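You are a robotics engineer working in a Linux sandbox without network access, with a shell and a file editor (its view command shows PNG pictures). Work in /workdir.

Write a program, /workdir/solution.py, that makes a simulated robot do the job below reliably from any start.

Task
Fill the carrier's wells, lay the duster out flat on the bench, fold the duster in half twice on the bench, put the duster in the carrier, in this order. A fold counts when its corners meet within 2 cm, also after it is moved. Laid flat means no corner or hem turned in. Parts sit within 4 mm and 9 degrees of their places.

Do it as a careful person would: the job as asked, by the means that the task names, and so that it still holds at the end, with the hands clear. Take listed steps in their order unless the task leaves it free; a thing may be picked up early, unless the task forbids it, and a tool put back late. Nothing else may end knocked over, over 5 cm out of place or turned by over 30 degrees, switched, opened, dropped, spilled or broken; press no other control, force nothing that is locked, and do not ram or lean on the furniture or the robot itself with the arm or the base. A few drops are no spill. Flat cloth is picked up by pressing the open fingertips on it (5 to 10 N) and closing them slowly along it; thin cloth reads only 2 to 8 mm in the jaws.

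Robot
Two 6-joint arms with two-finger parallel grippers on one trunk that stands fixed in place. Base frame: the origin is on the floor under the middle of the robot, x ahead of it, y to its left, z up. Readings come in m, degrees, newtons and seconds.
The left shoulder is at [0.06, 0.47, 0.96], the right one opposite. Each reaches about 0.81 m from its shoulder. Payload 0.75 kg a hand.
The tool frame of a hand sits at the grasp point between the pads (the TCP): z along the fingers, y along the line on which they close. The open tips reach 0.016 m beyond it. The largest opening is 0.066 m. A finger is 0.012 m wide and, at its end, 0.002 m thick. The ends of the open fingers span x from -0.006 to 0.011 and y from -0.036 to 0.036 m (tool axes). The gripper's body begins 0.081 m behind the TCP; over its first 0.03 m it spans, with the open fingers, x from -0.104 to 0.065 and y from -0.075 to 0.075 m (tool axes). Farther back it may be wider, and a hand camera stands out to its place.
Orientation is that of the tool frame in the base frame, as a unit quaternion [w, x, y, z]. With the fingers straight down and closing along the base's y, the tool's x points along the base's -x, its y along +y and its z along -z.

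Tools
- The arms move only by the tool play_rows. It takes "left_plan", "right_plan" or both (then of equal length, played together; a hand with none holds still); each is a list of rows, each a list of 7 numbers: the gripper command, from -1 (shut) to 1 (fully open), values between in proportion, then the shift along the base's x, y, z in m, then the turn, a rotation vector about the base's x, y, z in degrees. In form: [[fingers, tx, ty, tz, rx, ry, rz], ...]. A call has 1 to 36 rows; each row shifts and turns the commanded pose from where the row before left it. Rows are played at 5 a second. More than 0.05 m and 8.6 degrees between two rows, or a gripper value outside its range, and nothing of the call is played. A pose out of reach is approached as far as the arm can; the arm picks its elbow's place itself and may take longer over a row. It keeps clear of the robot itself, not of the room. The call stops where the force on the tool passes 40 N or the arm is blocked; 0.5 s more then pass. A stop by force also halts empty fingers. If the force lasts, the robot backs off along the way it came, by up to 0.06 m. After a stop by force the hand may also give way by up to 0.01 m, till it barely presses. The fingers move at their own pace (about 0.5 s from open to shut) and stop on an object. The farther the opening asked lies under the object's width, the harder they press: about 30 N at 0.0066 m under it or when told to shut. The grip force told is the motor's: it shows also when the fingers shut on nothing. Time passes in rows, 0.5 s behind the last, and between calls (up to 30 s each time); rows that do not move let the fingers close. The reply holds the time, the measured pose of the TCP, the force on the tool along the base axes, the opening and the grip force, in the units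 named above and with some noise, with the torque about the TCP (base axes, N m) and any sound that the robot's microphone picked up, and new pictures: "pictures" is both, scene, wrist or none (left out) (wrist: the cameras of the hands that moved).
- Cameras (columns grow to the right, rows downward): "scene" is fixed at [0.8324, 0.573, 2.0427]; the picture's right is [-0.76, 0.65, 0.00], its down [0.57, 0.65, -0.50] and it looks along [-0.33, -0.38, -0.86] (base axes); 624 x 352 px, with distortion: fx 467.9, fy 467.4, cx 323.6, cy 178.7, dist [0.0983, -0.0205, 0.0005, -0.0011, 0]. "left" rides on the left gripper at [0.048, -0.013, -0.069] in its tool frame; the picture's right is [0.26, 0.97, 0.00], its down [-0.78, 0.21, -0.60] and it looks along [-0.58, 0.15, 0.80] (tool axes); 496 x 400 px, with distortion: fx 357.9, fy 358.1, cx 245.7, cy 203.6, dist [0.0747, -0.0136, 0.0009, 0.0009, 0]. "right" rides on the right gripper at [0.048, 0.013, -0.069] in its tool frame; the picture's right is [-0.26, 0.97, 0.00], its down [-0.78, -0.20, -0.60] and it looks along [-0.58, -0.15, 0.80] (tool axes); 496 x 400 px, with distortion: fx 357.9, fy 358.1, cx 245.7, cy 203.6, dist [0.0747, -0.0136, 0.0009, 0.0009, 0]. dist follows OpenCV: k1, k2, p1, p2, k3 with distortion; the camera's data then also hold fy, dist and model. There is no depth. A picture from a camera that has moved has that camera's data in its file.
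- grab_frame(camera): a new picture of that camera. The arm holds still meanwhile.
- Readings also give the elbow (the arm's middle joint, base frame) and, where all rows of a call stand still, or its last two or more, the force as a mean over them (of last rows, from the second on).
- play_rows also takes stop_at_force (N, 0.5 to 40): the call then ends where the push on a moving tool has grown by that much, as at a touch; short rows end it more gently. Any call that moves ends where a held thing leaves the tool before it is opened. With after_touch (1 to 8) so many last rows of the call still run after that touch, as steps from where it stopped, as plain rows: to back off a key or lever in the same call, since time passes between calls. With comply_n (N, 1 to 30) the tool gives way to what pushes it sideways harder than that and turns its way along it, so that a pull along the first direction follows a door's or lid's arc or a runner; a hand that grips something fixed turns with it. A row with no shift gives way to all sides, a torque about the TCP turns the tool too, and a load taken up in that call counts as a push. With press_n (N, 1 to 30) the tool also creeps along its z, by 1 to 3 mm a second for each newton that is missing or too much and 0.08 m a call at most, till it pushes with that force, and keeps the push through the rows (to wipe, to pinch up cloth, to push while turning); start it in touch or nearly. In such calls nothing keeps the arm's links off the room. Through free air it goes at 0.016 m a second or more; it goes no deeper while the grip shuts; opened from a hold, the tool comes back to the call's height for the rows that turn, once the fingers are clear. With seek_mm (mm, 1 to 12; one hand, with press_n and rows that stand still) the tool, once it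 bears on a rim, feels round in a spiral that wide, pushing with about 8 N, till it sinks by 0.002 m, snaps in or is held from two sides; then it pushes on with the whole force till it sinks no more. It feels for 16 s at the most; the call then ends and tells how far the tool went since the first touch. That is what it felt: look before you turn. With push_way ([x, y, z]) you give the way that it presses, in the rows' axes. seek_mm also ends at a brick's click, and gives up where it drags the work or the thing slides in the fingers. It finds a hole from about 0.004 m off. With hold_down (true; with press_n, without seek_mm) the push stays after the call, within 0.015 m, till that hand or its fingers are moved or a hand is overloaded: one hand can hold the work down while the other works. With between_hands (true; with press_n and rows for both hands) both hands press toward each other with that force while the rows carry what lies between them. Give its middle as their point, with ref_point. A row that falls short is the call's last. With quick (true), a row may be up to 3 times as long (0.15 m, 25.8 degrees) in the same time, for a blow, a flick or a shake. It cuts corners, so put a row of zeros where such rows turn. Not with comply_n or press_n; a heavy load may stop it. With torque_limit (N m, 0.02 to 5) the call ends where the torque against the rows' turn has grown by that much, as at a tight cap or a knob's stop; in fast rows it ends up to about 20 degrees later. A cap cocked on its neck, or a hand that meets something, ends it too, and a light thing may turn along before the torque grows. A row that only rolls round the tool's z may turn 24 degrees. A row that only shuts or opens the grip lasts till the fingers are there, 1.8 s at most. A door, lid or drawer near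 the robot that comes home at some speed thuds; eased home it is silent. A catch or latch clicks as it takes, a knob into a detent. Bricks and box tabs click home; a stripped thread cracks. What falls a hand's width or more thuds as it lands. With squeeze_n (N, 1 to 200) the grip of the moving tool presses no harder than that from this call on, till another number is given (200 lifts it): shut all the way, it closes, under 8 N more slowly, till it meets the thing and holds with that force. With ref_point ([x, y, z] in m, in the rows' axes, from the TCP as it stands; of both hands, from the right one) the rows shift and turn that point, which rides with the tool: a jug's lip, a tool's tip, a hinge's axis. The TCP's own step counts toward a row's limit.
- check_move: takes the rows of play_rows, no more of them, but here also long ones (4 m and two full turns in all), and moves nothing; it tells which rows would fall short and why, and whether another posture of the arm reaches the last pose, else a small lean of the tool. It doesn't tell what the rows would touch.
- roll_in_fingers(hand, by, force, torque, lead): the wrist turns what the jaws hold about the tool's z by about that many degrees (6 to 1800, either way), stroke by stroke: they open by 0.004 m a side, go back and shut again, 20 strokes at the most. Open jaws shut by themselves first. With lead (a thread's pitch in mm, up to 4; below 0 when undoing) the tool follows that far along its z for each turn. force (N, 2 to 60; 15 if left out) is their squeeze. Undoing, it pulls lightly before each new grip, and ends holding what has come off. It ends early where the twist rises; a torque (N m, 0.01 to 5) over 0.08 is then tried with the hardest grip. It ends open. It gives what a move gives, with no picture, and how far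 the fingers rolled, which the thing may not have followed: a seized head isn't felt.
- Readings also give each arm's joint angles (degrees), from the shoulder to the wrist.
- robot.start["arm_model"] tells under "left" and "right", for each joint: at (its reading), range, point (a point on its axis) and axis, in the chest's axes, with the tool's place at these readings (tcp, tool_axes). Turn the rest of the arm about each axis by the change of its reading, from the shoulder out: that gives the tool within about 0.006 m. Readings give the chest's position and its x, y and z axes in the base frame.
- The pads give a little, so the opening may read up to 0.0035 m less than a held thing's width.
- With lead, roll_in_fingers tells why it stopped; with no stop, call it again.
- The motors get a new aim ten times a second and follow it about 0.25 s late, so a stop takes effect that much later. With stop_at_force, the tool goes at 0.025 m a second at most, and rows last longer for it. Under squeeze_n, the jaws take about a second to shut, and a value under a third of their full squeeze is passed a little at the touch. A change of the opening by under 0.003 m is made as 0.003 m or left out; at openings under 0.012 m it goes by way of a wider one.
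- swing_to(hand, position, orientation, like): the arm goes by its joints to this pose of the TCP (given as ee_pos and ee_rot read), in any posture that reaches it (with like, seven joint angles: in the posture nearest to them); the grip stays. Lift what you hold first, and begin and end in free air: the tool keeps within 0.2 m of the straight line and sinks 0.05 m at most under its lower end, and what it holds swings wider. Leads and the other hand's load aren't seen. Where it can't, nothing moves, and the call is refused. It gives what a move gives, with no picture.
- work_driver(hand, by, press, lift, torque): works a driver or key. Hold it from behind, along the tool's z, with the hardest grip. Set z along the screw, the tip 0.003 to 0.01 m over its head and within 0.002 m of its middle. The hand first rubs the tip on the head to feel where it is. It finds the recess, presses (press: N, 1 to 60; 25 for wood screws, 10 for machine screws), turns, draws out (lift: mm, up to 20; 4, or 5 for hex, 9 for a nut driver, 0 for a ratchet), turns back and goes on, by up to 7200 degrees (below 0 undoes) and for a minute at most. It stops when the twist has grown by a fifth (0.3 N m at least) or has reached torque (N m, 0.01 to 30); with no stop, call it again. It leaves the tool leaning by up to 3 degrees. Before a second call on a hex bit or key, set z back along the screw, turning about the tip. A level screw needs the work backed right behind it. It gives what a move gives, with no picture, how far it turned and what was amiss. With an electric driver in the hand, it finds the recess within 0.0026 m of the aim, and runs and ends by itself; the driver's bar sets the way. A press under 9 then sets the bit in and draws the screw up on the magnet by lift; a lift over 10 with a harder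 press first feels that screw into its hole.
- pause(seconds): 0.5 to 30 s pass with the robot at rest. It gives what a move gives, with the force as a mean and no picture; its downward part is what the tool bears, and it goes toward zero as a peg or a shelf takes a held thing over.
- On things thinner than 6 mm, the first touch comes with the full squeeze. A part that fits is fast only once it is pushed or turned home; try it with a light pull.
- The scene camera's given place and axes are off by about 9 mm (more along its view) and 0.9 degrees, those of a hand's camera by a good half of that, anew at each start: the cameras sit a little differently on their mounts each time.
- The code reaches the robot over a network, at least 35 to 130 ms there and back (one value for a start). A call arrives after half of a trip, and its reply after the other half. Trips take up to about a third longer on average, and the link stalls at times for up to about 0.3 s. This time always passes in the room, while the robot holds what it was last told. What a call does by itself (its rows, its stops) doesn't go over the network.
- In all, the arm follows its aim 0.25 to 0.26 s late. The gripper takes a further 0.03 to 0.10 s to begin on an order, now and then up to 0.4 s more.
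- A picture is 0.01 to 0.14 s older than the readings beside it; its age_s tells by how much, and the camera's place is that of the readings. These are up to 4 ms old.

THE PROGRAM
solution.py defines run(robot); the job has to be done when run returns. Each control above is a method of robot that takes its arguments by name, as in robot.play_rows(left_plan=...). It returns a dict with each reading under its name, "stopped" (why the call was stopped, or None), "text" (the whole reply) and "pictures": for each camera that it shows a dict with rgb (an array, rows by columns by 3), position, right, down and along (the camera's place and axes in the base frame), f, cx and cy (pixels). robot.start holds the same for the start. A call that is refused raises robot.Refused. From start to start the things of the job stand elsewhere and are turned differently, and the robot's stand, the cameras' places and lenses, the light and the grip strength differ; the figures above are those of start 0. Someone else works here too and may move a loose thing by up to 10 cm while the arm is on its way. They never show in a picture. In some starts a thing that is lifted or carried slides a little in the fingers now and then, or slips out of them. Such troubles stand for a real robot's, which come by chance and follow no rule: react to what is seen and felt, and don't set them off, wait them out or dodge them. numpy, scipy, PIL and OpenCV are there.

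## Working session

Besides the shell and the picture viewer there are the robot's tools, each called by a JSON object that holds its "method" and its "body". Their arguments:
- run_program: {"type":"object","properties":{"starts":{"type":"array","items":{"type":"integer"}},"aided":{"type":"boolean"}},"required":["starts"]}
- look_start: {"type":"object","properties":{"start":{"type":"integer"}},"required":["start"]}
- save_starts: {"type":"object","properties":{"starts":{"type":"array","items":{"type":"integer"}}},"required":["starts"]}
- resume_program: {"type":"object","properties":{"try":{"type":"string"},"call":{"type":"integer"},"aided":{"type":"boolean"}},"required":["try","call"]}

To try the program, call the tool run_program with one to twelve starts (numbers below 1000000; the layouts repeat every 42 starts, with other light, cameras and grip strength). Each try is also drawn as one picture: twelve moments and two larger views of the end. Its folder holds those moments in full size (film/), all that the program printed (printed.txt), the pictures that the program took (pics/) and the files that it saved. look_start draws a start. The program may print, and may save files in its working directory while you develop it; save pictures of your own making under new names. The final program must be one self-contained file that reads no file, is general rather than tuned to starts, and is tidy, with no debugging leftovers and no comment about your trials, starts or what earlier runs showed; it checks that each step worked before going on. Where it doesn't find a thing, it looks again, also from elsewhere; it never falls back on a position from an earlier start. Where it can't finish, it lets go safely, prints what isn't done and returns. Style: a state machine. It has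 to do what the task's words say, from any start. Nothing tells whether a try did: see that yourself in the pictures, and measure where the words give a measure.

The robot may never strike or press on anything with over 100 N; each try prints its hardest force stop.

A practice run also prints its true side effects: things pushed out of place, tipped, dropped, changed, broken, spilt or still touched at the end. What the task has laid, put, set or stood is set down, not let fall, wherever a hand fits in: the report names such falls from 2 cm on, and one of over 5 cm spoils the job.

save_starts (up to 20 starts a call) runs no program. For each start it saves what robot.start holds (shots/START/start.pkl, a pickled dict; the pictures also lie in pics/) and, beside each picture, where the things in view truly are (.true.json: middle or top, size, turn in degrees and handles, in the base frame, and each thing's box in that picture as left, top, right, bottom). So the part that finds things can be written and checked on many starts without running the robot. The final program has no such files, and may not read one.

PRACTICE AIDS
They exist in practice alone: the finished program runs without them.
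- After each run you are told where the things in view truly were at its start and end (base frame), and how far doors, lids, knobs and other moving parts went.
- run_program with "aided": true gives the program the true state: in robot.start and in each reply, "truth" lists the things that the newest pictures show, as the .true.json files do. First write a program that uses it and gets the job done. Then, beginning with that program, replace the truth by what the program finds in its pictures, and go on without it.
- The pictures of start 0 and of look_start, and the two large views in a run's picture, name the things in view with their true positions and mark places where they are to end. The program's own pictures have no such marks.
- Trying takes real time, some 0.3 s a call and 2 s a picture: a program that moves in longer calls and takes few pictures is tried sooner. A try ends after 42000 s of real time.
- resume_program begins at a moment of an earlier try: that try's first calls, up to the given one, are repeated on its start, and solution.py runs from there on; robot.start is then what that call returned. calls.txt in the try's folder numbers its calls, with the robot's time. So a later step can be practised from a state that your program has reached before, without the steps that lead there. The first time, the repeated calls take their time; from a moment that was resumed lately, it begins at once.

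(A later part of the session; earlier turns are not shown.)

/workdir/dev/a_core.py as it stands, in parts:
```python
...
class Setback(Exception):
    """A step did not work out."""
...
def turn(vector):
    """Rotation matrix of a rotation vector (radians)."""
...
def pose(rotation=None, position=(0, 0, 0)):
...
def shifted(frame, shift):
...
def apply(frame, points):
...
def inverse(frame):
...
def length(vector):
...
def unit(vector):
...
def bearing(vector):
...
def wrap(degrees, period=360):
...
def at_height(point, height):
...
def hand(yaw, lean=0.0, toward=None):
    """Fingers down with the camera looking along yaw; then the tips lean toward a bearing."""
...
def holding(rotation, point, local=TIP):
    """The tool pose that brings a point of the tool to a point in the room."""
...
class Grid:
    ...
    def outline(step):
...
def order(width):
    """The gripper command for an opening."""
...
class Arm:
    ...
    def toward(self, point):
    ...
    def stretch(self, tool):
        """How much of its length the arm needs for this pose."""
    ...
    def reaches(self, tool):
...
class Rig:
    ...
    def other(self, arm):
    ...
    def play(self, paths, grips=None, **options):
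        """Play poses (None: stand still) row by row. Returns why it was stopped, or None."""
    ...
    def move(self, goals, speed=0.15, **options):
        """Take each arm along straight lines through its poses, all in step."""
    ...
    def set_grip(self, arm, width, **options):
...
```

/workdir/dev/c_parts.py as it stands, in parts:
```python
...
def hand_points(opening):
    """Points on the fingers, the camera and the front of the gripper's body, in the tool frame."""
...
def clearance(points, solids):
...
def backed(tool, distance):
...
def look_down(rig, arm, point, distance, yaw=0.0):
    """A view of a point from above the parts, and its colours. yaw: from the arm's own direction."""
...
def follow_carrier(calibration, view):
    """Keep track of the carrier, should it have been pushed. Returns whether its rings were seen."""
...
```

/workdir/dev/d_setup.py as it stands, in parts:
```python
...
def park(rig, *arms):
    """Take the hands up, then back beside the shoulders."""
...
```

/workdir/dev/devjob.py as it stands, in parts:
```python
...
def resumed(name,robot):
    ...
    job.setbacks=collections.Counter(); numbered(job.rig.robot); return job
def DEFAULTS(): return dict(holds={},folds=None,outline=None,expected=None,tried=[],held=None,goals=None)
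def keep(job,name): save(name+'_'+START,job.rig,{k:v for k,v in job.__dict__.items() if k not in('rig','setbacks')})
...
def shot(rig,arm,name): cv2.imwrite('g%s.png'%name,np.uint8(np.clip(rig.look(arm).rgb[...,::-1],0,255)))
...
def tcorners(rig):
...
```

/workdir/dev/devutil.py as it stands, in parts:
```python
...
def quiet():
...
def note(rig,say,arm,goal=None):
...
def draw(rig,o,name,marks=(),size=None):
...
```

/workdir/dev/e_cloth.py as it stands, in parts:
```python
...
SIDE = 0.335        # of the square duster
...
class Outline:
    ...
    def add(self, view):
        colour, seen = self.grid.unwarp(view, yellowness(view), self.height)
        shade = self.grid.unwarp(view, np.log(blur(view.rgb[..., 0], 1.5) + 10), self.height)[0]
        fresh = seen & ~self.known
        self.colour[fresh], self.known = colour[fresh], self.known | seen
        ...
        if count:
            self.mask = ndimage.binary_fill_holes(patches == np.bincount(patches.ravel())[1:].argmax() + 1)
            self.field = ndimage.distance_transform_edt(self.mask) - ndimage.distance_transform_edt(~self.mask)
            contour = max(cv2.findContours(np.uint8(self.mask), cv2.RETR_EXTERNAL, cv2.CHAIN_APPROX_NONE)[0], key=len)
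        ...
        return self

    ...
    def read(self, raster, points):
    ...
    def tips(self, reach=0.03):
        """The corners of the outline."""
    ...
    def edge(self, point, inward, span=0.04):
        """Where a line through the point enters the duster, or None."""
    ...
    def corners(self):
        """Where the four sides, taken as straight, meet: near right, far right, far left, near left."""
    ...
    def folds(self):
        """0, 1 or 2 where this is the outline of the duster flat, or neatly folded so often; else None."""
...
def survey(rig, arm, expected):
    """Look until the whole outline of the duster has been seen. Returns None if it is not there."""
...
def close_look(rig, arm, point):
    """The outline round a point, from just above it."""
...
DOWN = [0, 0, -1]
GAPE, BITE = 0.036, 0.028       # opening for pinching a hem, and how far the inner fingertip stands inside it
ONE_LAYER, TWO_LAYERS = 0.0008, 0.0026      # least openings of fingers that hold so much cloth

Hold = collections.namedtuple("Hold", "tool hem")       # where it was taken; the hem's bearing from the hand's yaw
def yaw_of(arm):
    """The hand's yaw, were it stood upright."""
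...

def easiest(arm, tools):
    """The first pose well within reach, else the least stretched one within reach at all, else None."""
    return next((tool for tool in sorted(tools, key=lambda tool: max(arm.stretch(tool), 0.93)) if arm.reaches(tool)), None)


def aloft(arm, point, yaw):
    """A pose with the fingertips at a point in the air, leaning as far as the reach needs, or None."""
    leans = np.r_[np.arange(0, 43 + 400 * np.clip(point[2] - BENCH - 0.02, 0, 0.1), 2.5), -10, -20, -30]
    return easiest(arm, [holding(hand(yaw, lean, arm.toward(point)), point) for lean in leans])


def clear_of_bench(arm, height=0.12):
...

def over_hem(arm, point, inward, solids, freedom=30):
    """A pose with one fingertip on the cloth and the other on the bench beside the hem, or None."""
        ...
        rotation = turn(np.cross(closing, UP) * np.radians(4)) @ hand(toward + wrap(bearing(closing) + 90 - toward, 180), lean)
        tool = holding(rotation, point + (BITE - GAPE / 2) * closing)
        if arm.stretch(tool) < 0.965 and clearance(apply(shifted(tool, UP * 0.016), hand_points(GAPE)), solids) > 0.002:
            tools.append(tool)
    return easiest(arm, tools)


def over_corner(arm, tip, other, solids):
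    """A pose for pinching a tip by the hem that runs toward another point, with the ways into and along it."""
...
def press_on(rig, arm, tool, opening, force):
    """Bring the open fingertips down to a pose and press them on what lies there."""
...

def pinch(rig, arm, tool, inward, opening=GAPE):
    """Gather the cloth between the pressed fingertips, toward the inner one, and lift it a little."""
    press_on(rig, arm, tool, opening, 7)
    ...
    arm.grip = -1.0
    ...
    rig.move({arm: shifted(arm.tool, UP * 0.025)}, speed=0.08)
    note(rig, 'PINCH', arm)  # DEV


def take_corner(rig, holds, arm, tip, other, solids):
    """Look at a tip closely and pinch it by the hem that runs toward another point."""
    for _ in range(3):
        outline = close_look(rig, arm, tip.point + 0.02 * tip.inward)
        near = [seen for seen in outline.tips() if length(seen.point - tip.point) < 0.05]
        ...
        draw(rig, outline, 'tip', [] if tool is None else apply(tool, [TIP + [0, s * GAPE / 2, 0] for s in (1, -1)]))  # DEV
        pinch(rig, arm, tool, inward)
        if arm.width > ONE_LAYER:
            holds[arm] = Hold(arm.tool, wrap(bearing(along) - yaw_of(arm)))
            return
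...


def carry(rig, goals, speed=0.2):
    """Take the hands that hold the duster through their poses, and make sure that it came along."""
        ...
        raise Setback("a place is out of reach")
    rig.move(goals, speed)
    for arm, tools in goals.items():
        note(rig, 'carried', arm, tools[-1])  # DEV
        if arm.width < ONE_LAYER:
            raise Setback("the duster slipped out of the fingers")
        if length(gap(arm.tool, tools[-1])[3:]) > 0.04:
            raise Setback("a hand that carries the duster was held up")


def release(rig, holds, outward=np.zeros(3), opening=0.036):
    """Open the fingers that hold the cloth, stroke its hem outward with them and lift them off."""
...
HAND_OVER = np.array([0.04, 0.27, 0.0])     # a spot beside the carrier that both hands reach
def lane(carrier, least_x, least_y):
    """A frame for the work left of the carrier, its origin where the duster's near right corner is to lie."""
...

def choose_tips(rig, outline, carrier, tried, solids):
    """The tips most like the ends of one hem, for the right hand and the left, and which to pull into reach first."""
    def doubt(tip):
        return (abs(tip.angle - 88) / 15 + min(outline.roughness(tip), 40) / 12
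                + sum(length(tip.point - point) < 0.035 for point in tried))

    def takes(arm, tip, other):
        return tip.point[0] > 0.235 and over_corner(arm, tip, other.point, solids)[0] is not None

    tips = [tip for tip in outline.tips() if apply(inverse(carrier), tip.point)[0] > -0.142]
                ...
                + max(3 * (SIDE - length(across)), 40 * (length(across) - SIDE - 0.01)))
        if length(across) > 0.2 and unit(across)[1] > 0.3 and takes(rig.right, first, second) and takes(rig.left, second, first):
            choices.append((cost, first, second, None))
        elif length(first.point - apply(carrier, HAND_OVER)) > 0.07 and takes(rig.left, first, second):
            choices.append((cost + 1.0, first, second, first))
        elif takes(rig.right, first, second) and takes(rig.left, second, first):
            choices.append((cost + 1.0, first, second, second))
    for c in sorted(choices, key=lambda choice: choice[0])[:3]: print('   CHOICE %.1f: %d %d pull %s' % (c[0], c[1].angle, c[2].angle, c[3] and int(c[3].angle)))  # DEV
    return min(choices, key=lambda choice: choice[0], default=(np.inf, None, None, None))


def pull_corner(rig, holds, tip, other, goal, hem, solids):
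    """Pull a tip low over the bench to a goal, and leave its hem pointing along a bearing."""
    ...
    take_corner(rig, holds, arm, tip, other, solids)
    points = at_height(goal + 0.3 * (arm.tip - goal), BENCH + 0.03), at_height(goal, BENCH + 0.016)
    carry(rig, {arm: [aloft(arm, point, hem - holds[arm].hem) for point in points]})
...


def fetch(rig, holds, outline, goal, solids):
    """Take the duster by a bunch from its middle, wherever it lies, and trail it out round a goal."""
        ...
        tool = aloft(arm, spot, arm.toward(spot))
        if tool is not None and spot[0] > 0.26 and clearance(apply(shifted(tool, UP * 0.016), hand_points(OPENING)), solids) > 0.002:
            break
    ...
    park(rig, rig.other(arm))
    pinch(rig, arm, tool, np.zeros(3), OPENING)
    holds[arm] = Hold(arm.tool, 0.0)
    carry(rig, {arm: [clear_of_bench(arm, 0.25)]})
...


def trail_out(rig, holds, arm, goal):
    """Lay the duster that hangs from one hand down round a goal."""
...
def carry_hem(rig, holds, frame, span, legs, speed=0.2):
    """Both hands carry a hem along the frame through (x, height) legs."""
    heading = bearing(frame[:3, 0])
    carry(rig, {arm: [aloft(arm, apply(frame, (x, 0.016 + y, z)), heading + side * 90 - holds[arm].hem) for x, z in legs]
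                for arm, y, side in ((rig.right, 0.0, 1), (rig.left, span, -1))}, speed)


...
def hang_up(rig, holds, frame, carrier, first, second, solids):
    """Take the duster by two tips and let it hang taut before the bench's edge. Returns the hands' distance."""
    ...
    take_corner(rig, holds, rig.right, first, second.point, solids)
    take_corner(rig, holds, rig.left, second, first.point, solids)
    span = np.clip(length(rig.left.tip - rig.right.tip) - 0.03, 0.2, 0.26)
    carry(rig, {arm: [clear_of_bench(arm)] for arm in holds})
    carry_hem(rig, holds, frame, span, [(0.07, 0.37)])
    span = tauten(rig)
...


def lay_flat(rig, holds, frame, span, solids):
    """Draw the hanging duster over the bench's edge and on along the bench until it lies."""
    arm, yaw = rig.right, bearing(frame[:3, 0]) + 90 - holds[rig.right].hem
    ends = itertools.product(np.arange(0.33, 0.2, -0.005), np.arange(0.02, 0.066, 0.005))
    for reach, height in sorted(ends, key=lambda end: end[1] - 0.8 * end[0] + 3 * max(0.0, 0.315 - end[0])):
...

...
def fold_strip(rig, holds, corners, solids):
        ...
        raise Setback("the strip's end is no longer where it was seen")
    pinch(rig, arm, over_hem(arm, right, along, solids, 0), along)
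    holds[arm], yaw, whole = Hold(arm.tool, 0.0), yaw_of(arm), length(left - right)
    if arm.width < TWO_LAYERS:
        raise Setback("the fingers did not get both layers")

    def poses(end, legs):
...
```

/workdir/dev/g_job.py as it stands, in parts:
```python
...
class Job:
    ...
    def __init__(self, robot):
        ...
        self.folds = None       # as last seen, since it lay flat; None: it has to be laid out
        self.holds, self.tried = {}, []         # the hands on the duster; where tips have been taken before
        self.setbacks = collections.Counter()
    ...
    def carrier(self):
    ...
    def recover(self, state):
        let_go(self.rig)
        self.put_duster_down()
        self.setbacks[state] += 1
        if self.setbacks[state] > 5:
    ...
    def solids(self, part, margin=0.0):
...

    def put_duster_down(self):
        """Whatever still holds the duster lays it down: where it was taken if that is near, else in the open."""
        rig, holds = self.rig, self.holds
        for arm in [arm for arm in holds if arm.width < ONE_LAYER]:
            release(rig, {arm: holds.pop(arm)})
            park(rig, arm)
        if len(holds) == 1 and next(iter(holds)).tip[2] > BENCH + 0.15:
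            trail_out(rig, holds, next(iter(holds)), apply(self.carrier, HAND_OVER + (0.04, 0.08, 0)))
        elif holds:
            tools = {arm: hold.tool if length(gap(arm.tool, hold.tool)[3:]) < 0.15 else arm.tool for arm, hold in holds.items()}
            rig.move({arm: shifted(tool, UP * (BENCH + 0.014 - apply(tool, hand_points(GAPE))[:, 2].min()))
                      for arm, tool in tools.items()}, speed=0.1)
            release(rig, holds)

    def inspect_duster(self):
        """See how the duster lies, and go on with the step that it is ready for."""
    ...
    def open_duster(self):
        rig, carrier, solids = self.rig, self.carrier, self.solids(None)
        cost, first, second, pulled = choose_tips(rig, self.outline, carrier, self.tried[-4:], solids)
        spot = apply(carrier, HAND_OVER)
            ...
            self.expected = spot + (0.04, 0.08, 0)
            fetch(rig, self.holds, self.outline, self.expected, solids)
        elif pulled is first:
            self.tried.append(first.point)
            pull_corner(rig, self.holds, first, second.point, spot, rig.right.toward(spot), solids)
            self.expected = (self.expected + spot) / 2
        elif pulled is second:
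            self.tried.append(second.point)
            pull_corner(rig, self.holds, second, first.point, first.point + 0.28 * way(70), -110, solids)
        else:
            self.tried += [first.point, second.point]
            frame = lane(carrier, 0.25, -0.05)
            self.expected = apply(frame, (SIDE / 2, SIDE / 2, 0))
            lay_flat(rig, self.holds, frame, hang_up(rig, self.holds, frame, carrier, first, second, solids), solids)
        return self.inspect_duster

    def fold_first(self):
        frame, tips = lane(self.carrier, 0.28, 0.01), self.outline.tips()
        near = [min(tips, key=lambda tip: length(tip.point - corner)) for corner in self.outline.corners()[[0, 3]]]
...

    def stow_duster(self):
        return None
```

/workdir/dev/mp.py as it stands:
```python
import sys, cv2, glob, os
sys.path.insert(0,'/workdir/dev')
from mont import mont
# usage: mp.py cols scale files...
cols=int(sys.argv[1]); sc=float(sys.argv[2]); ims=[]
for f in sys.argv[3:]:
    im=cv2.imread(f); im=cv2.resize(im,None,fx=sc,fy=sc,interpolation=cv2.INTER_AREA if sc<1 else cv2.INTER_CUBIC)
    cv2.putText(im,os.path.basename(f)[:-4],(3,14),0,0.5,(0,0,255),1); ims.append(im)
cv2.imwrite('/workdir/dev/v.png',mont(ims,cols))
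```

```bash
cd /workdir; P='^[0-9]+ +([^c ]|c[^a])' N=90 dev/shown.sh 1 6 0.55 'top_*.png' 'near_*.png'
```

```text
== runs/076_start13
193    SHAPE area 0.0257 sides [148. 201. 203. 130.] corners [ -2. -29.  -8. -35.] strays [-24. -19. -28. -29.] [ 8.  6. 12. 19.] at [0.5001 0.0201]
193    TRUE open 0.24 top 0.809 pairs(01 12 23 30 02 13) [ 89. 210. 160. 118. 156. 206.] z [ 1. 21.  1.  2.]
193 STATE folds None t=296
193    CHOICE 5.2: 102 101 pull 102
193    CHOICE 6.0: 101 102 pull 101
193    CHOICE 6.2: 101 101 pull None
201    PINCH l t=310 tip [0.596 0.072 0.76 ] lean 40 str 0.90 F [ 6.4 -3.7 -4.3] w 1.8  
208    SHAPE area 0.0310 sides [205. 248. 211.  74.] corners [  1.   3. -25.  -3.] strays [-21. -18. -15.  -2.] [17. 20.  5.  4.] at [0.4162 0.1055]
208    TRUE open 0.29 top 0.8 pairs(01 12 23 30 02 13) [ 90. 170. 235. 172. 213. 234.] z [ 1. 19. 22.  2.]
208 STATE folds None t=323
208    CHOICE 5.6: 93 71 pull 93
208    CHOICE 6.0: 71 93 pull 71
208    CHOICE 7.0: 65 107 pull 107
216    STOP row 2 (left hand): the held thing left the tool; the commanded pose is now the 
217    PINCH l t=341 tip [0.602 0.061 0.76 ] lean 35 str 0.92 F [ 0.63 -0.34 -0.03] w 0.0  slipped
225    PINCH l t=355 tip [0.596 0.048 0.76 ] lean 35 str 0.93 F [ 7.3 -5.9 -3.9] w 1.9  
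236    SHAPE area 0.0290 sides [175. 191. 133. 311.] corners [-70.  -3. -27. -13.] strays [-61. -21. -21. -57.] [12. 23.  6. 12.] at [ 0.2892 -0.1345]
236    TRUE open 0.26 top 0.787 pairs(01 12 23 30 02 13) [ 90. 195.  88. 153. 240. 124.] z [ 1. 15. 14.  4.]
236 STATE folds None t=374
236    CHOICE 8.1: 76 107 pull 76
236    CHOICE 8.2: 76 130 pull 76
236    CHOICE 8.6: 76 122 pull 76
244    PINCH l t=389 tip [ 0.354 -0.104  0.757] lean 39 str 0.91 F [ 2.7 -4.6 -4.5] w 2.6  
253    SHAPE area 0.0301 sides [146. 243. 118. 223.] corners [-15. -16. -19.  -7.] strays [-12. -12. -16. -12.] [ 9.  5.  5. 14.] at [ 0.336  -0.0559]
253    TRUE open 0.27 top 0.791 pairs(01 12 23 30 02 13) [ 83. 179.  83. 213. 210. 214.] z [ 1. 17. 17.  1.]
253 STATE folds None t=402
253    CHOICE 8.4: 104 120 pull None
253    CHOICE 8.5: 89 104 pull 104
253    CHOICE 9.1: 104 107 pull 107
262    PINCH r t=422 tip [ 0.445 -0.086  0.765] lean 4 str 0.90 F [ 1.4  0.1 -2.9] w 1.8  
270    PINCH l t=437 tip [0.509 0.068 0.76 ] lean 35 str 0.89 F [ 4.1 -2.2 -3.6] w 2.6  
273    SPAN 0.180 [7.3]
274    release at 0.330 0.020
283    SHAPE area 0.0711 sides [334. 238. 251. 257.] corners [-18. -11. -12.   1.] strays [ -7. -11.  -6. -14.] [ 4.  7.  3. 22.] at [ 0.3021 -0.0084]
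283    TRUE open 0.63 top 0.778 pairs(01 12 23 30 02 13) [193. 224. 313. 233. 301. 366.] z [ 3. 26.  1.  1.]
283 STATE folds None t=464
283    CHOICE 4.9: 102 104 pull None
283    CHOICE 5.6: 117 102 pull 102
283    CHOICE 5.8: 102 117 pull 102
292    PINCH r t=481 tip [ 0.356 -0.001  0.763] lean 4 str 0.91 F [ 1.   1.  -2.1] w 1.9  
300    PINCH l t=494 tip [0.41  0.201 0.764] lean 4 str 0.73 F [ 0.7 -0.3 -3.2] w 1.8  
312    SPAN 0.313 [2.9 3.1 2.6 2.6 2.6 2.8 2.4 3.4 5.6 7.8]
313    release at 0.330 0.020
324    SHAPE area 0.0788 sides [301. 300. 291. 235.] corners [-16.  -4.  -1.  -7.] strays [ -6.  -7.  -3. -10.] [ 3.  4. 19.  3.] at [0.2991 0.028 ]
324    TRUE open 0.71 top 0.772 pairs(01 12 23 30 02 13) [265. 314. 261. 151. 278. 389.] z [ 1. 32.  3. 14.]
324 STATE folds None t=530
324    CHOICE 4.0: 90 95 pull None
324    CHOICE 5.3: 90 123 pull 123
324    CHOICE 5.5: 123 90 pull 123
327 open_duster: a place on the duster is out of reach
334    SHAPE area 0.0790 sides [303. 300. 291. 235.] corners [-15.  -5.   2.  -7.] strays [ -5.  -8.  -3. -10.] [ 2.  4. 20.  3.] at [0.2994 0.0283]
334    TRUE open 0.71 top 0.772 pairs(01 12 23 30 02 13) [265. 314. 261. 151. 278. 389.] z [ 1. 32.  3. 14.]
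334 STATE folds None t=551
334    CHOICE 6.3: 123 120 pull None
334    CHOICE 6.3: 92 95 pull None
334    CHOICE 6.4: 92 123 pull 92
343    PINCH r t=569 tip [0.345 0.052 0.76 ] lean 6 str 0.94 F [-0.4  1.2 -3.5] w 1.9  
348    STOP row 3 (left hand): the force on the tool passed its limit at 43 N (the readings
348 open_duster: the hand did not get to the duster
352    STOP row 4 (right hand): the arm was blocked (hand on the other arm); the commanded 
```

View /workdir/dev/v.png

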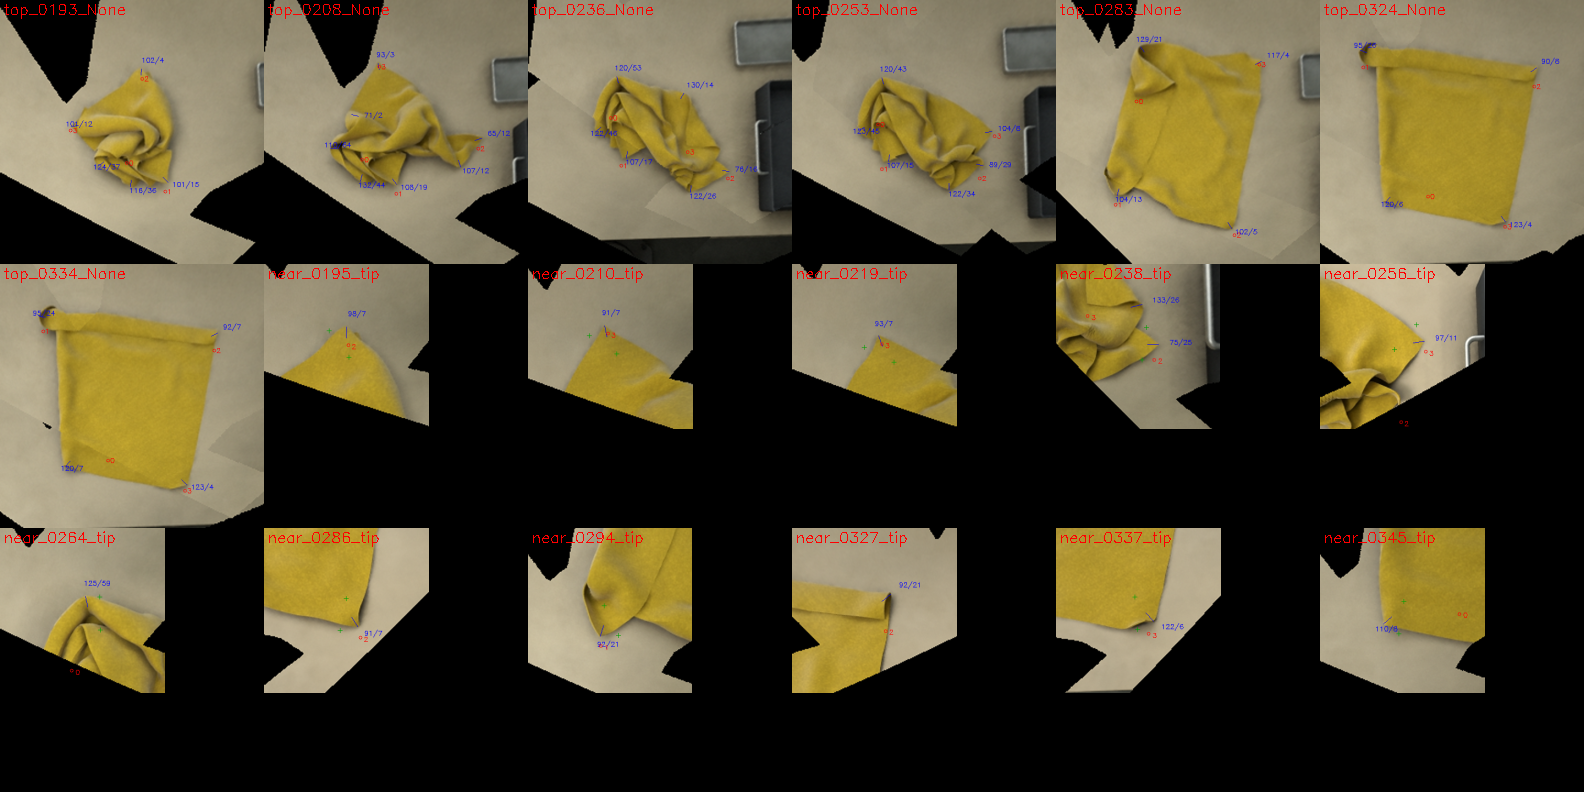

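```bash
cd /workdir; awk '$1>=292 && $1<=324 && /carried/' runs/076_start13/log.txt | cut -c1-170; sed -n '/^31[2-9]/p;/^32[0-4]/p' runs/076_start13/calls.txt | cut -c1-220; ls runs/076_start13/film | head -20; python3 dev/vw.py 4 0.7 076_start13:313-324
```

```text
301    carried r t=495 tip [ 0.356 -0.     0.86 ] lean 3 str 0.92 F [ 0.5  0.9 -1.9] w 1.9 miss [-0. -1.  0.] 
301    carried l t=495 tip [0.409 0.2   0.861] lean 1 str 0.76 F [ 0.  -0.5 -3.1] w 1.9 miss [ 1.  1. -1.] 
302    carried r t=498 tip [ 0.353 -0.028  1.113] lean 25 str 0.93 F [ 0.   1.4 -2.7] w 1.9 miss [-5. -6. -3.] 
302    carried l t=498 tip [0.349 0.163 1.107] lean 1 str 0.93 F [-4.   4.4 -4.1] w 1.8 miss [-1.  3.  3.] 
313    carried r t=508 tip [ 0.209 -0.036  1.018] lean 1 str 0.88 F [-0.9  9.7  1.1] w 1.9 miss [-0.  2.  2.] 
313    carried l t=508 tip [0.207 0.278 1.022] lean 0 str 0.61 F [ 1.1 -9.3  1.1] w 1.9 miss [ 1. -4. -2.] 
314    carried r t=512 tip [ 0.604 -0.034  0.756] lean 39 str 0.92 F [-4.9 -1.3  1.5] w 1.8 miss [ 4. -0.  4.] 
314    carried l t=512 tip [0.604 0.273 0.753] lean 7 str 0.92 F [-4.9 -0.8  1.7] w 1.9 miss [4. 2. 7.] 
312 505.8 s play_rows
313 507.8 s play_rows
314 511.5 s play_rows
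315 513.5 s play_rows
316 514.7 s play_rows
317 516.2 s play_rows
318 520.2 s play_rows
319 523.1 s play_rows
320 523.9 s play_rows
321 525.6 s play_rows
322 526.4 s play_rows
323 528.8 s play_rows
324 529.6 s play_rows
00_287s.png
01_292s.png
02_331s.png
03_349s.png
04_368s.png
05_388s.png
06_431s.png
07_458s.png
08_484s.png
09_511s.png
10_571s.png
11_582s.png
```

View /workdir/dev/v.png

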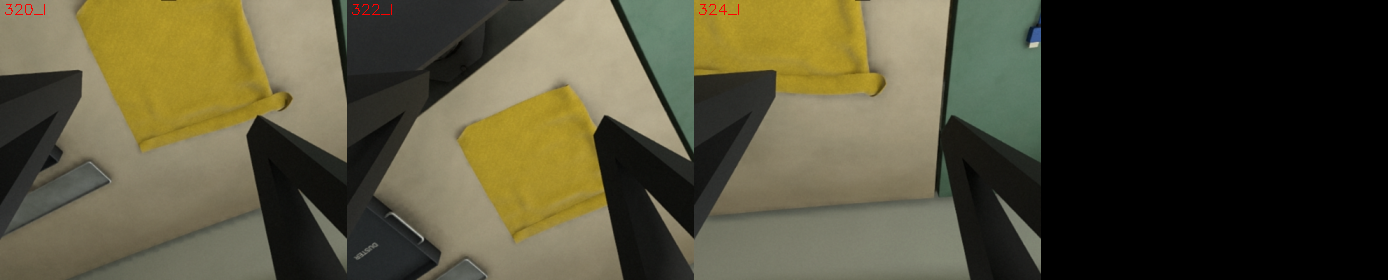

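```bash
cd /workdir/dev; python3 - <<'EOF'
s=open('e_cloth.py').read()
s=s.replace('''            self.mask = ndimage.binary_fill_holes(patches == np.bincount(patches.ravel())[1:].argmax() + 1)
''','''            disc = cv2.getStructuringElement(cv2.MORPH_ELLIPSE, (int(0.018 / self.grid.step) | 1,) * 2)
            largest = np.uint8(patches == np.bincount(patches.ravel())[1:].argmax() + 1)
            self.mask = ndimage.binary_fill_holes(cv2.morphologyEx(largest, cv2.MORPH_CLOSE, disc))
''')
s=s.replace('''def aloft(arm, point, yaw):
    """A pose with the fingertips at a point in the air, leaning as far as the reach needs, or None."""
    leans = np.r_[np.arange(0, 43 + 400 * np.clip(point[2] - BENCH - 0.02, 0, 0.1), 2.5), -10, -20, -30]
    return easiest(arm, [holding(hand(yaw, lean, arm.toward(point)), point) for lean in leans])
''','''def aloft(arm, point, yaw, *slant):
    """A pose with the fingertips at a point in the air, leaning as far as the reach needs, or None."""
    axis, most = np.cross(way(arm.toward(point)), UP), 43 + 400 * np.clip(point[2] - BENCH - 0.02, 0, 0.1)
    rotations = [turn(axis * np.radians(lean)) @ hand(yaw, *slant) for lean in (*np.arange(0, most, 2.5), -10, -20, -30)]
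    return easiest(arm, [holding(rotation, point) for rotation in rotations if rotation[2, 2] < -np.cos(np.radians(most))])
''')
s=s.replace('''def over_hem(arm,''','''def hand_solid(tool):
    """The gripper's body as an obstacle for the other hand."""
    return tool @ pose(position=(-0.02, 0, -0.25)), np.array([0.085, 0.075, 0.11]), 0.015


def over_hem(arm,''')
s=s.replace('''    def takes(arm, tip, other):
        return tip.point[0] > 0.235 and over_corner(arm, tip, other.point, solids)[0] is not None
''','''    def taking(arm, tip, other, *more):
        return over_corner(arm, tip, other.point, solids + list(more))[0]
''')
s=s.replace('''        if length(across) > 0.2 and unit(across)[1] > 0.3 and takes(rig.right, first, second) and takes(rig.left, second, first):
            choices.append((cost, first, second, None))
        elif length(first.point - apply(carrier, HAND_OVER)) > 0.07 and takes(rig.left, first, second):
            choices.append((cost + 1.0, first, second, first))
        elif takes(rig.right, first, second) and takes(rig.left, second, first):
            choices.append((cost + 1.0, first, second, second))
''','''        right = taking(rig.right, first, second)
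        if right is not None and across[1] > 0.08 and taking(rig.left, second, first, hand_solid(right)) is not None:
            choices.append((cost, first, second, None))
        elif length(first.point - apply(carrier, HAND_OVER)) > 0.07 and taking(rig.left, first, second) is not None:
            choices.append((cost + 1.0, first, second, first))
        elif right is not None and taking(rig.left, second, first) is not None:
            choices.append((cost + 1.0, first, second, second))
''')
s=s.replace('''def choose_tips(rig, outline, carrier, tried, solids):''','''def choose_tips(rig, outline, carrier, marks, solids):''')
s=s.replace("+ sum(length(tip.point - point) < 0.035 for point in tried))","+ sum(weight for point, weight in marks if length(tip.point - point) < 0.055))")
s=s.replace('''        if arm.stretch(tool) < 0.965 and clearance(apply(shifted(tool, UP * 0.016), hand_points(GAPE)), solids) > 0.002:
            tools.append(tool)
    return easiest(arm, tools)
''','''        tools.append(tool)
    return easiest(arm, tools, lambda tool: has_room(tool, GAPE, solids))
''')
s=s.replace('''        tool = holding(rotation, point + (BITE - GAPE / 2) * closing)
        tools.append(tool)
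''','''        tools.append(holding(rotation, point + (BITE - GAPE / 2) * closing))
''')
s=s.replace('''def easiest(arm, tools):
    """The first pose well within reach, else the least stretched one within reach at all, else None."""
    return next((tool for tool in sorted(tools, key=lambda tool: max(arm.stretch(tool), 0.93)) if arm.reaches(tool)), None)
''','''def easiest(arm, tools, suits=lambda tool: True):
    """The first pose well within reach, else the least stretched one within reach at all, else None."""
    for tool in sorted(tools, key=lambda tool: max(arm.stretch(tool), 0.93)):
        if arm.stretch(tool) < 0.965 and suits(tool) and arm.reaches(tool):
            return tool
    return None


def has_room(tool, opening, solids):
    """Whether a hand with its fingertips on the bench keeps clear of the robot's stand and of the solids."""
    return tool[0, 3] > 0.245 and clearance(apply(shifted(tool, UP * 0.01), hand_points(opening)), solids) > 0.002
''')
s=s.replace("if tool is not None and spot[0] > 0.26 and clearance(apply(shifted(tool, UP * 0.016), hand_points(OPENING)), solids) > 0.002:","if tool is not None and has_room(tool, OPENING, solids):")
s=s.replace('''    heading = bearing(frame[:3, 0])
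    carry(rig, {arm: [aloft(arm, apply(frame, (x, 0.016 + y, z)), heading + side * 90 - holds[arm].hem) for x, z in legs]
                for arm, y, side in ((rig.right, 0.0, 1), (rig.left, span, -1))}, speed)
''','''    goals, apart = {}, np.clip(400 * (0.26 - span), 0, 35)      # on a short hem the hands lean away from each other
    for arm, y, side in ((rig.right, 0.016, 1), (rig.left, 0.016 + span, -1)):
        along = bearing(side * frame[:3, 1])
        goals[arm] = [aloft(arm, apply(frame, (x, y, z)), along - holds[arm].hem, apart, along) for x, z in legs]
    carry(rig, goals, speed)
''')
s=s.replace('''    take_corner(rig, holds, rig.left, second, first.point, solids)
    span = np.clip(length(rig.left.tip - rig.right.tip) - 0.03, 0.2, 0.26)
    carry(rig, {arm: [clear_of_bench(arm)] for arm in holds})
''','''    take_corner(rig, holds, rig.left, second, first.point, solids + [hand_solid(rig.right.tool)])
    span = min(length(rig.left.tip - rig.right.tip) - 0.01, 0.28)
    carry(rig, {arm: [backed(arm.tool, 0.08)] for arm in holds})
''')
s=s.replace("at_height(goal, BENCH + 0.016)","at_height(goal, BENCH + 0.011)")
s=s.replace("np.arange(0.02, 0.066, 0.005))","np.arange(0.015, 0.066, 0.005))")
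open('e_cloth.py','w').write(s)
s=open('g_job.py').read()
s=s.replace("self.holds, self.tried = {}, []         # the hands on the duster; where tips have been taken before","self.holds = {}         # the hands that hold it\n        self.marks = []         # places where a tip is less (or more) likely to be worth taking")
s=s.replace("self.tried[-4:]","self.marks")
s=s.replace('''            fetch(rig, self.holds, self.outline, self.expected, solids)
        elif pulled is first:
            self.tried.append(first.point)
            pull_corner(rig, self.holds, first, second.point, spot, rig.right.toward(spot), solids)
            self.expected = (self.expected + spot) / 2
        elif pulled is second:
            self.tried.append(second.point)
            pull_corner(rig, self.holds, second, first.point, first.point + 0.28 * way(70), -110, solids)
        else:
            self.tried += [first.point, second.point]
            frame = lane(carrier, 0.25, -0.05)
            self.expected = apply(frame, (SIDE / 2, SIDE / 2, 0))
            lay_flat(rig, self.holds, frame, hang_up(rig, self.holds, frame, carrier, first, second, solids), solids)
''','''            fetch(rig, self.holds, self.outline, self.expected, solids)
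            self.marks = []
            return self.inspect_duster
        self.marks += [(first.point, 0.7), (second.point, 0.7)]
        if pulled is first:
            pull_corner(rig, self.holds, first, second.point, spot, rig.right.toward(spot), solids)
            self.expected, self.marks = (self.expected + spot) / 2, [(spot, -1.5)]
        elif pulled is second:
            pull_corner(rig, self.holds, second, first.point, first.point + 0.28 * way(70), -110, solids)
            self.marks = [(first.point + 0.28 * way(70), -1.5)]
        else:
            frame = lane(carrier, 0.25, -0.05)
            span = hang_up(rig, self.holds, frame, carrier, first, second, solids)
            lay_flat(rig, self.holds, frame, span, solids)
            self.expected = apply(frame, (SIDE / 2, SIDE / 2, 0))
            self.marks = [(apply(frame, (SIDE, y, 0)), 1.5) for y in (0.01, span + 0.02)]
''')
open('g_job.py','w').write(s)
s=open('devjob.py').read()
s=s.replace("tried=[]","marks=[]")
open('devjob.py','w').write(s)
EOF
cat > ../solution.py <<'EOF'
import sys; sys.path.insert(0,'/workdir/dev')
from devjob import *
import e_cloth
def run(robot):
    quiet(); job=resumed('cyc3_13',robot); rig=job.rig; L,R=rig.left,rig.right; F=lane(job.carrier,0.25,0.02); S=job.solids(None)
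    for k,bite in enumerate((0.02,0.02,0.014,0.014,0.028,0.028)):
        e_cloth.BITE,e_cloth.GAPE=bite,bite+0.008; e_cloth.pinch.__defaults__=(bite+0.008,); print('BITE',bite)
        T=job.outline.tips(); near=[min(T,key=lambda t:length(t.point-c)) for c in job.outline.corners()[[0,3]]]
        try:
            span=hang_up(rig,job.holds,F,job.carrier,*near,S); shot(rig,L,'%d'%k); c=tcorners(rig)
            print('HELD',[((c[np.argmin(length(c-a.tip))]-a.tip)*1e3).round() for a in (R,L)])
            lay_flat(rig,job.holds,F,span,S)
        except Setback as e: print('SETBACK',e); job.put_duster_down()
        job.expected=apply(F,(SIDE/2,SIDE/2,0)); job.inspect_duster()
EOF
```

```text
(no output)
```

{"method": "resume_program", "body": {"try": "075_start13", "call": 398, "aided": true}}

```text
start 13: the program crashed; ended at 883 s after 133 calls; force stops 0; side effects: hc cloth on the floor; picture: runs/077_start13/film.png
truly, at the start (base frame, m): screen spray middle [0.601, -0.429, 0.796], turned -87.0 degrees; contact cleaner middle [0.593, -0.299, 0.791], turned -87.0 degrees; dusting brush middle [0.585, -0.174, 0.784], turned -87.0 degrees; heat paste middle [0.605, -0.494, 0.767], turned -87.0 degrees; solder dispenser middle [0.597, -0.364, 0.775], turned -87.0 degrees; fuse pack middle [0.589, -0.234, 0.77], turned -87.0 degrees; duster middle [0.482, 0.097, 0.761], its own corners [[0.456, 0.102, 0.741], [0.404, 0.032, 0.761], [0.609, 0.074, 0.741], [0.515, 0.204, 0.742]], 24% lying open; bench top [0.582, -0.272, 0.74], turned -88.0 degrees; carrier top [0.395, -0.292, 0.744], turned -88.0 degrees; house-call carrier middle [0.397, -0.357, 0.757], turned -88.0 degrees; long steel tray middle [0.595, -0.334, 0.746], turned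 -87.0 degrees
truly, at the end (base frame, m): screen spray middle [0.473, -0.434, 0.796], turned -135.0 degrees; contact cleaner middle [0.475, -0.498, 0.791], turned -103.0 degrees; dusting brush middle [0.404, -0.436, 0.784], turned -144.0 degrees; heat paste middle [0.407, -0.499, 0.767], turned 175.0 degrees; solder dispenser middle [0.335, -0.44, 0.775], turned -95.0 degrees; fuse pack middle [0.336, -0.502, 0.77], turned -88.0 degrees; bench top [0.582, -0.272, 0.74], turned -88.0 degrees; carrier top [0.396, -0.292, 0.744], turned -88.0 degrees; house-call carrier middle [0.398, -0.357, 0.757], turned -88.0 degrees; folded blue t-shirt middle [0.484, -0.759, 0.769], turned -87.0 degrees; folded blue t-shirt middle [0.491, -0.766, 0.749], turned -90.0 degrees; long steel tray middle [0.595, -0.334, 0.746], turned -86.0 degrees
531 Traceback (most recent call last):
531   File "<frozen runpy>", line 203, in _run_module_as_main
531   File "<frozen runpy>", line 88, in _run_code
531   File "solution.py", line 14, in run
    job.expected=apply(F,(SIDE/2,SIDE/2,0)); job.inspect_duster()
                                             ~~~~~~~~~~~~~~~~~~^^
531   File "/workdir/dev/g_job.py", line 146, in inspect_duster
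    self.outline = find_duster(self.rig, self.carrier, self.expected)
                   ~~~~~~~~~~~^^^^^^^^^^^^^^^^^^^^^^^^^^^^^^^^^^^^^^^
531   File "/workdir/dev/e_cloth.py", line 189, in find_duster
    raise Setback("the duster is not found")
531 a_core.Setback: the duster is not found
```

```bash
cd /workdir; P='BITE|PINCH|SPAN|HELD|TRUE|SETB|STOP|release' W=125 N=90 dev/shown.sh 1 6 0.55 'top_*.png' 'g*.png'
```

```text
== runs/077_start13
398 BITE 0.02
407    PINCH r t=671 tip [ 0.289 -0.048  0.764] lean 4 str 0.78 F [-1.   0.9 -3.3] w 2.2  
415    PINCH l t=684 tip [0.285 0.236 0.765] lean 4 str 0.52 F [ 0.1 -0.4 -2.9] w 1.3  
420    SPAN 0.300 [-0.3 -0.7  2.6]
423 HELD [array([-13., -14.,  -1.]), array([-22.,  11.,   5.])]
423    release at 0.320 0.040
434    TRUE open 1.0 top 0.756 pairs(01 12 23 30 02 13) [322. 322. 334. 335. 472. 455.] z [ 8. 16.  1.  1.]
434 BITE 0.02
443    PINCH r t=731 tip [0.319 0.011 0.763] lean 4 str 0.89 F [ 0.1  0.2 -2.9] w 1.8  
451    STOP row 2 (left hand): the held thing left the tool; the commanded pose is now the 
452    PINCH l t=744 tip [0.297 0.3   0.764] lean 4 str 0.47 F [-1.67  1.27  0.12] w 0.0  slipped
460    PINCH l t=760 tip [0.296 0.297 0.765] lean 4 str 0.47 F [-0.2 -0.4 -3.8] w 1.8  
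466    SPAN 0.305 [1.4 1.4 4.  7.7]
469 HELD [array([-14., -14.,  13.]), array([-9., 17., 20.])]
469    release at 0.320 0.040
480    TRUE open 1.0 top 0.748 pairs(01 12 23 30 02 13) [331. 332. 332. 335. 472. 469.] z [1. 1. 1. 1.]
480 BITE 0.014
489    PINCH r t=809 tip [0.306 0.042 0.763] lean 4 str 0.93 F [ 0.1 -0.4 -3.2] w 0.5  
497    STOP row 2 (right hand): the held thing left the tool; the commanded pose is now the
498    PINCH r t=821 tip [0.297 0.042 0.762] lean 4 str 0.92 F [ 1.85  4.68 -0.05] w 0.0  slipped
506    PINCH r t=835 tip [0.303 0.039 0.763] lean 4 str 0.92 F [ 1.   2.3 -3.4] w 0.8  
506 SETBACK the fingers got no hold of the duster
515    TRUE open 0.32 top 1.014 pairs(01 12 23 30 02 13) [312. 302. 264. 317. 350. 458.] z [  21.  274.   24. -172.]
515 BITE 0.014
518 SETBACK the duster's corner is no longer where it was seen
```

View /workdir/dev/v.png

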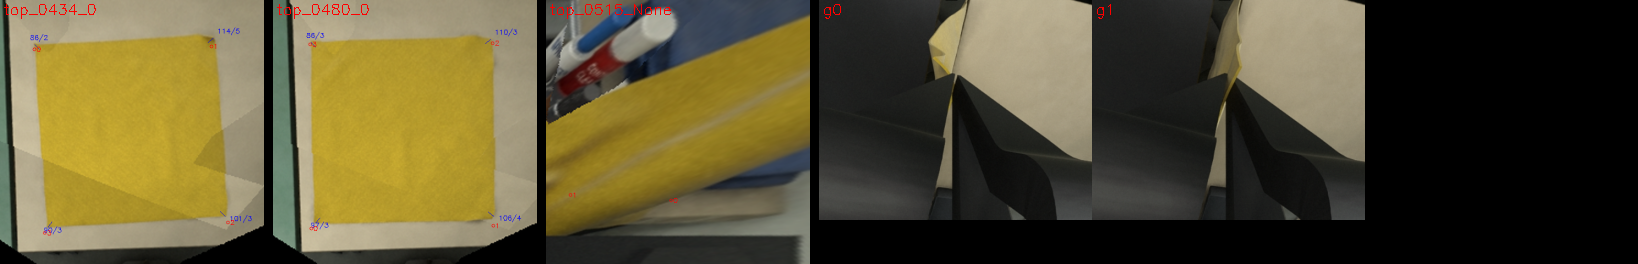

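```bash
cd /workdir/dev; grep SHAPE ../runs/077_start13/log.txt | head -2; python3 - <<'EOF'
s=open('e_cloth.py').read()
s=s.replace('''def pinch(rig, arm, tool, inward, opening=GAPE):
    """Gather the cloth between the pressed fingertips, toward the inner one, and lift it a little."""''','''def pinch(rig, arm, tool, inward, least=ONE_LAYER, opening=GAPE):
    """Gather the cloth between the pressed fingertips, toward the inner one, and lift it a little; or let it be."""''')
s=s.replace('''    note(rig, 'PINCH', arm)  # DEV
''','''    note(rig, 'PINCH', arm)  # DEV
    if arm.width >= least + 0.0003:
        return True
    rig.move({arm: shifted(tool, UP * 0.012)}, speed=0.08)
    release(rig, {arm: None}, -0.025 * closing)
    return False
''')
s=s.replace("ONE_LAYER, TWO_LAYERS = 0.0008, 0.0026 ","ONE_LAYER, TWO_LAYERS = 0.0008, 0.0023 ")
s=s.replace('''        pinch(rig, arm, tool, inward)
        if arm.width > ONE_LAYER:
''','''        if pinch(rig, arm, tool, inward):
''')
s=s.replace('''    pinch(rig, arm, tool, np.zeros(3), OPENING)
''','''    if not pinch(rig, arm, tool, np.zeros(3), opening=OPENING):
        raise Setback("the fingers got no hold of the duster")
''')
s=s.replace('''    pinch(rig, arm, over_hem(arm, right, along, solids, 0), along)
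    holds[arm], yaw, whole = Hold(arm.tool, 0.0), yaw_of(arm), length(left - right)
    if arm.width < TWO_LAYERS:
        raise Setback("the fingers did not get both layers")
''','''    if not pinch(rig, arm, over_hem(arm, right, along, solids, 0), along, TWO_LAYERS):
        raise Setback("the fingers did not get both layers")
    holds[arm], yaw, whole = Hold(arm.tool, 0.0), yaw_of(arm), length(left - right)
''')
s=s.replace('''    rig.move(goals, speed)
    for arm, tools in goals.items():''','''    widths = {arm: arm.width for arm in goals}
    rig.move(goals, speed)
    for arm, tools in goals.items():''')
s=s.replace('''        if arm.width < ONE_LAYER:
            raise Setback("the duster slipped out of the fingers")
        if length(gap''','''        if arm.width < ONE_LAYER <= widths[arm]:
            raise Setback("the duster slipped out of the fingers")
        if length(gap''')
s+='''

def smooth_corner(rig, arm, corner, inward):
    """Stroke a corner outward, just over the cloth, and pat it down."""
    start, end = (aloft(arm, corner + inset * inward + UP * 0.008, arm.toward(corner)) for inset in (0.05, 0.012))
    if start is not None and end is not None and end[0, 3] > 0.245:
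        rig.move({arm: [clear_of_bench(arm), shifted(start, UP * 0.1), shifted(start, UP * 0.03)]}, grips={arm: order(0.014)})
        if not rig.move({arm: [start, end]}, speed=0.06):
            rig.play({arm: [None] * 6}, press_n=4, push_way=DOWN)
        rig.move({arm: backed(arm.tool, 0.05)})


# ---------------------------------------------------------------- putting the duster away

def lower_finger(rotation, opening):
    """The outside of the lower fingertip of a leaning hand, in the tool frame."""
    return TIP - np.array([0, np.sign(rotation[2, 1]) * (opening / 2 + 0.002), 0])


def take_packet(rig, holds, corners):
    """Slide the right hand's lower finger under the folded duster's crease and shut the upper one on it."""
    arm, opening = rig.right, 0.04
    inward = np.cross(UP, unit(corners[1] - corners[0]))
    crease = close_look(rig, arm, corners[:2].mean(0)).edge(corners[:2].mean(0), inward)
    if crease is None:
        raise Setback("the folded duster is no longer where it was seen")

    def at(rotation, inset, height, width=opening):
        return holding(rotation, crease + inset * inward + UP * height, lower_finger(rotation, width))

    tool = easiest(arm, [at(hand(bearing(inward) + change - 90, lean, bearing(inward) + change), 0.016, 0)
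                         for change, lean in ((0, 48), (-10, 48), (-20, 48), (-20, 52))])
    if tool is None:
        raise Setback("the folded duster is out of reach")
    rotation = tool[:3, :3]
    press_on(rig, arm, at(rotation, -0.015, 0), opening, 3)
    height = apply(arm.tool, lower_finger(rotation, opening))[2] - BENCH
    rig.move({arm: at(rotation, 0.016, height)}, speed=0.04)
    widths = np.r_[np.arange(opening - 0.007, 0.006, -0.007), 0, 0]
    rig.play({arm: [at(rotation, 0.016, height + 0.001, max(width, 0.006)) for width in widths]}, {arm: order(widths)})
    holds[arm] = Hold(arm.tool, wrap(bearing(inward) - yaw_of(arm)))
    note(rig, 'PACKET', arm)  # DEV
    rig.move({arm: shifted(arm.tool, UP * 0.02 - 0.01 * inward)}, speed=0.06)
    note(rig, 'PACKET', arm)  # DEV
    if arm.width < 0.003:
        raise Setback("the fingers did not get all layers")


def stow_packet(rig, holds, carrier):
    """Draw the folded duster, crease first and low, over the carrier's wall and lay it in the compartment."""
    arm, behind = rig.right, bearing(carrier[:3, 1])

    def poses(legs):
        return [aloft(arm, apply(carrier, (0, COMPARTMENT[1] + y, z)), behind - hem, lean, behind) for y, z, lean in legs]

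    hem = holds[arm].hem
    carry(rig, {arm: [shifted(arm.tool, UP * 0.02 - 0.03 * carrier[:3, 1])]}, speed=0.08)
    carry(rig, {arm: poses([(0.17, 0.09, 48), (0.0, 0.09, 40)])}, speed=0.08)
    carry(rig, {arm: poses([(-0.022, 0.06, 25), (-0.047, 0.035, 12), (-0.052, 0.018, 10)])}, speed=0.06)
    rig.set_grip(arm, 0.03)
    holds.clear()
    rig.move({arm: poses([(-0.062, 0.15, 5)])}, speed=0.08)
'''
open('e_cloth.py','w').write(s)
s=open('g_job.py').read()
a=s.index('    def put_duster_down'); b=s.index('    def inspect_duster')
s=s[:a]+'''    def put_duster_down(self):
        """The hands that may still hold the duster lay it down: where it was taken if that is near, else in the open."""
        rig, holds = self.rig, self.holds
        if all(arm.tip[2] < BENCH + 0.15 for arm in holds):
            tools = {arm: hold.tool if length(gap(arm.tool, hold.tool)[3:]) < 0.12 else arm.tool for arm, hold in holds.items()}
            rig.move({arm: shifted(tool, UP * (0.012 - clearance(apply(tool, hand_points(GAPE)), self.solids(None))))
                      for arm, tool in tools.items()}, speed=0.1)
            release(rig, holds)
        elif len(holds) == 1:
            trail_out(rig, holds, next(iter(holds)), apply(self.carrier, HAND_OVER + (0.04, 0.08, 0)))
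        else:
            lay_flat(rig, holds, lane(self.carrier, 0.25, -0.05), min(length(rig.left.tip - rig.right.tip), 0.3), self.solids(None))

'''+s[b:]
s=s.replace("        self.put_duster_down()\n","        if self.holds:\n            self.put_duster_down()\n")
s=s.replace('''    def stow_duster(self):
        return None
''','''    def stow_duster(self):
        rig = self.rig
        park(rig, rig.left)
        follow_carrier(self.calibration, look_down(rig, rig.right, apply(self.carrier, WELLS_MIDDLE), 0.3)[0])
        take_packet(rig, self.holds, self.outline.corners())
        stow_packet(rig, self.holds, self.carrier)
        o = survey(rig, rig.right, apply(self.carrier, COMPARTMENT)); draw(rig, o, 'in%s' % o.folds()); print('IN', (apply(inverse(self.carrier), o.corners()) - COMPARTMENT)[:, :2].ravel())  # DEV
        return None
''')
open('g_job.py','w').write(s)
EOF
cat > ../solution.py <<'EOF'
import sys; sys.path.insert(0,'/workdir/dev')
from devjob import *
def run(robot):
    quiet(); job=resumed('cyc3_13',robot); job.folds=0; job.patience=2; job.open_duster=lambda:None; job.run(job.fold_first)
EOF
```

```text
434    SHAPE area 0.1107 sides [334. 332. 333. 332.] corners [-7. -9. -2. -2.] strays [-3. -3. -3. -3.] [3. 3. 3. 2.] at [ 0.2944 -0.0123]
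480    SHAPE area 0.1109 sides [336. 334. 332. 330.] corners [-9. -8. -3. -3.] strays [-3. -3. -3. -3.] [4. 4. 2. 2.] at [0.2869 0.0199]
```

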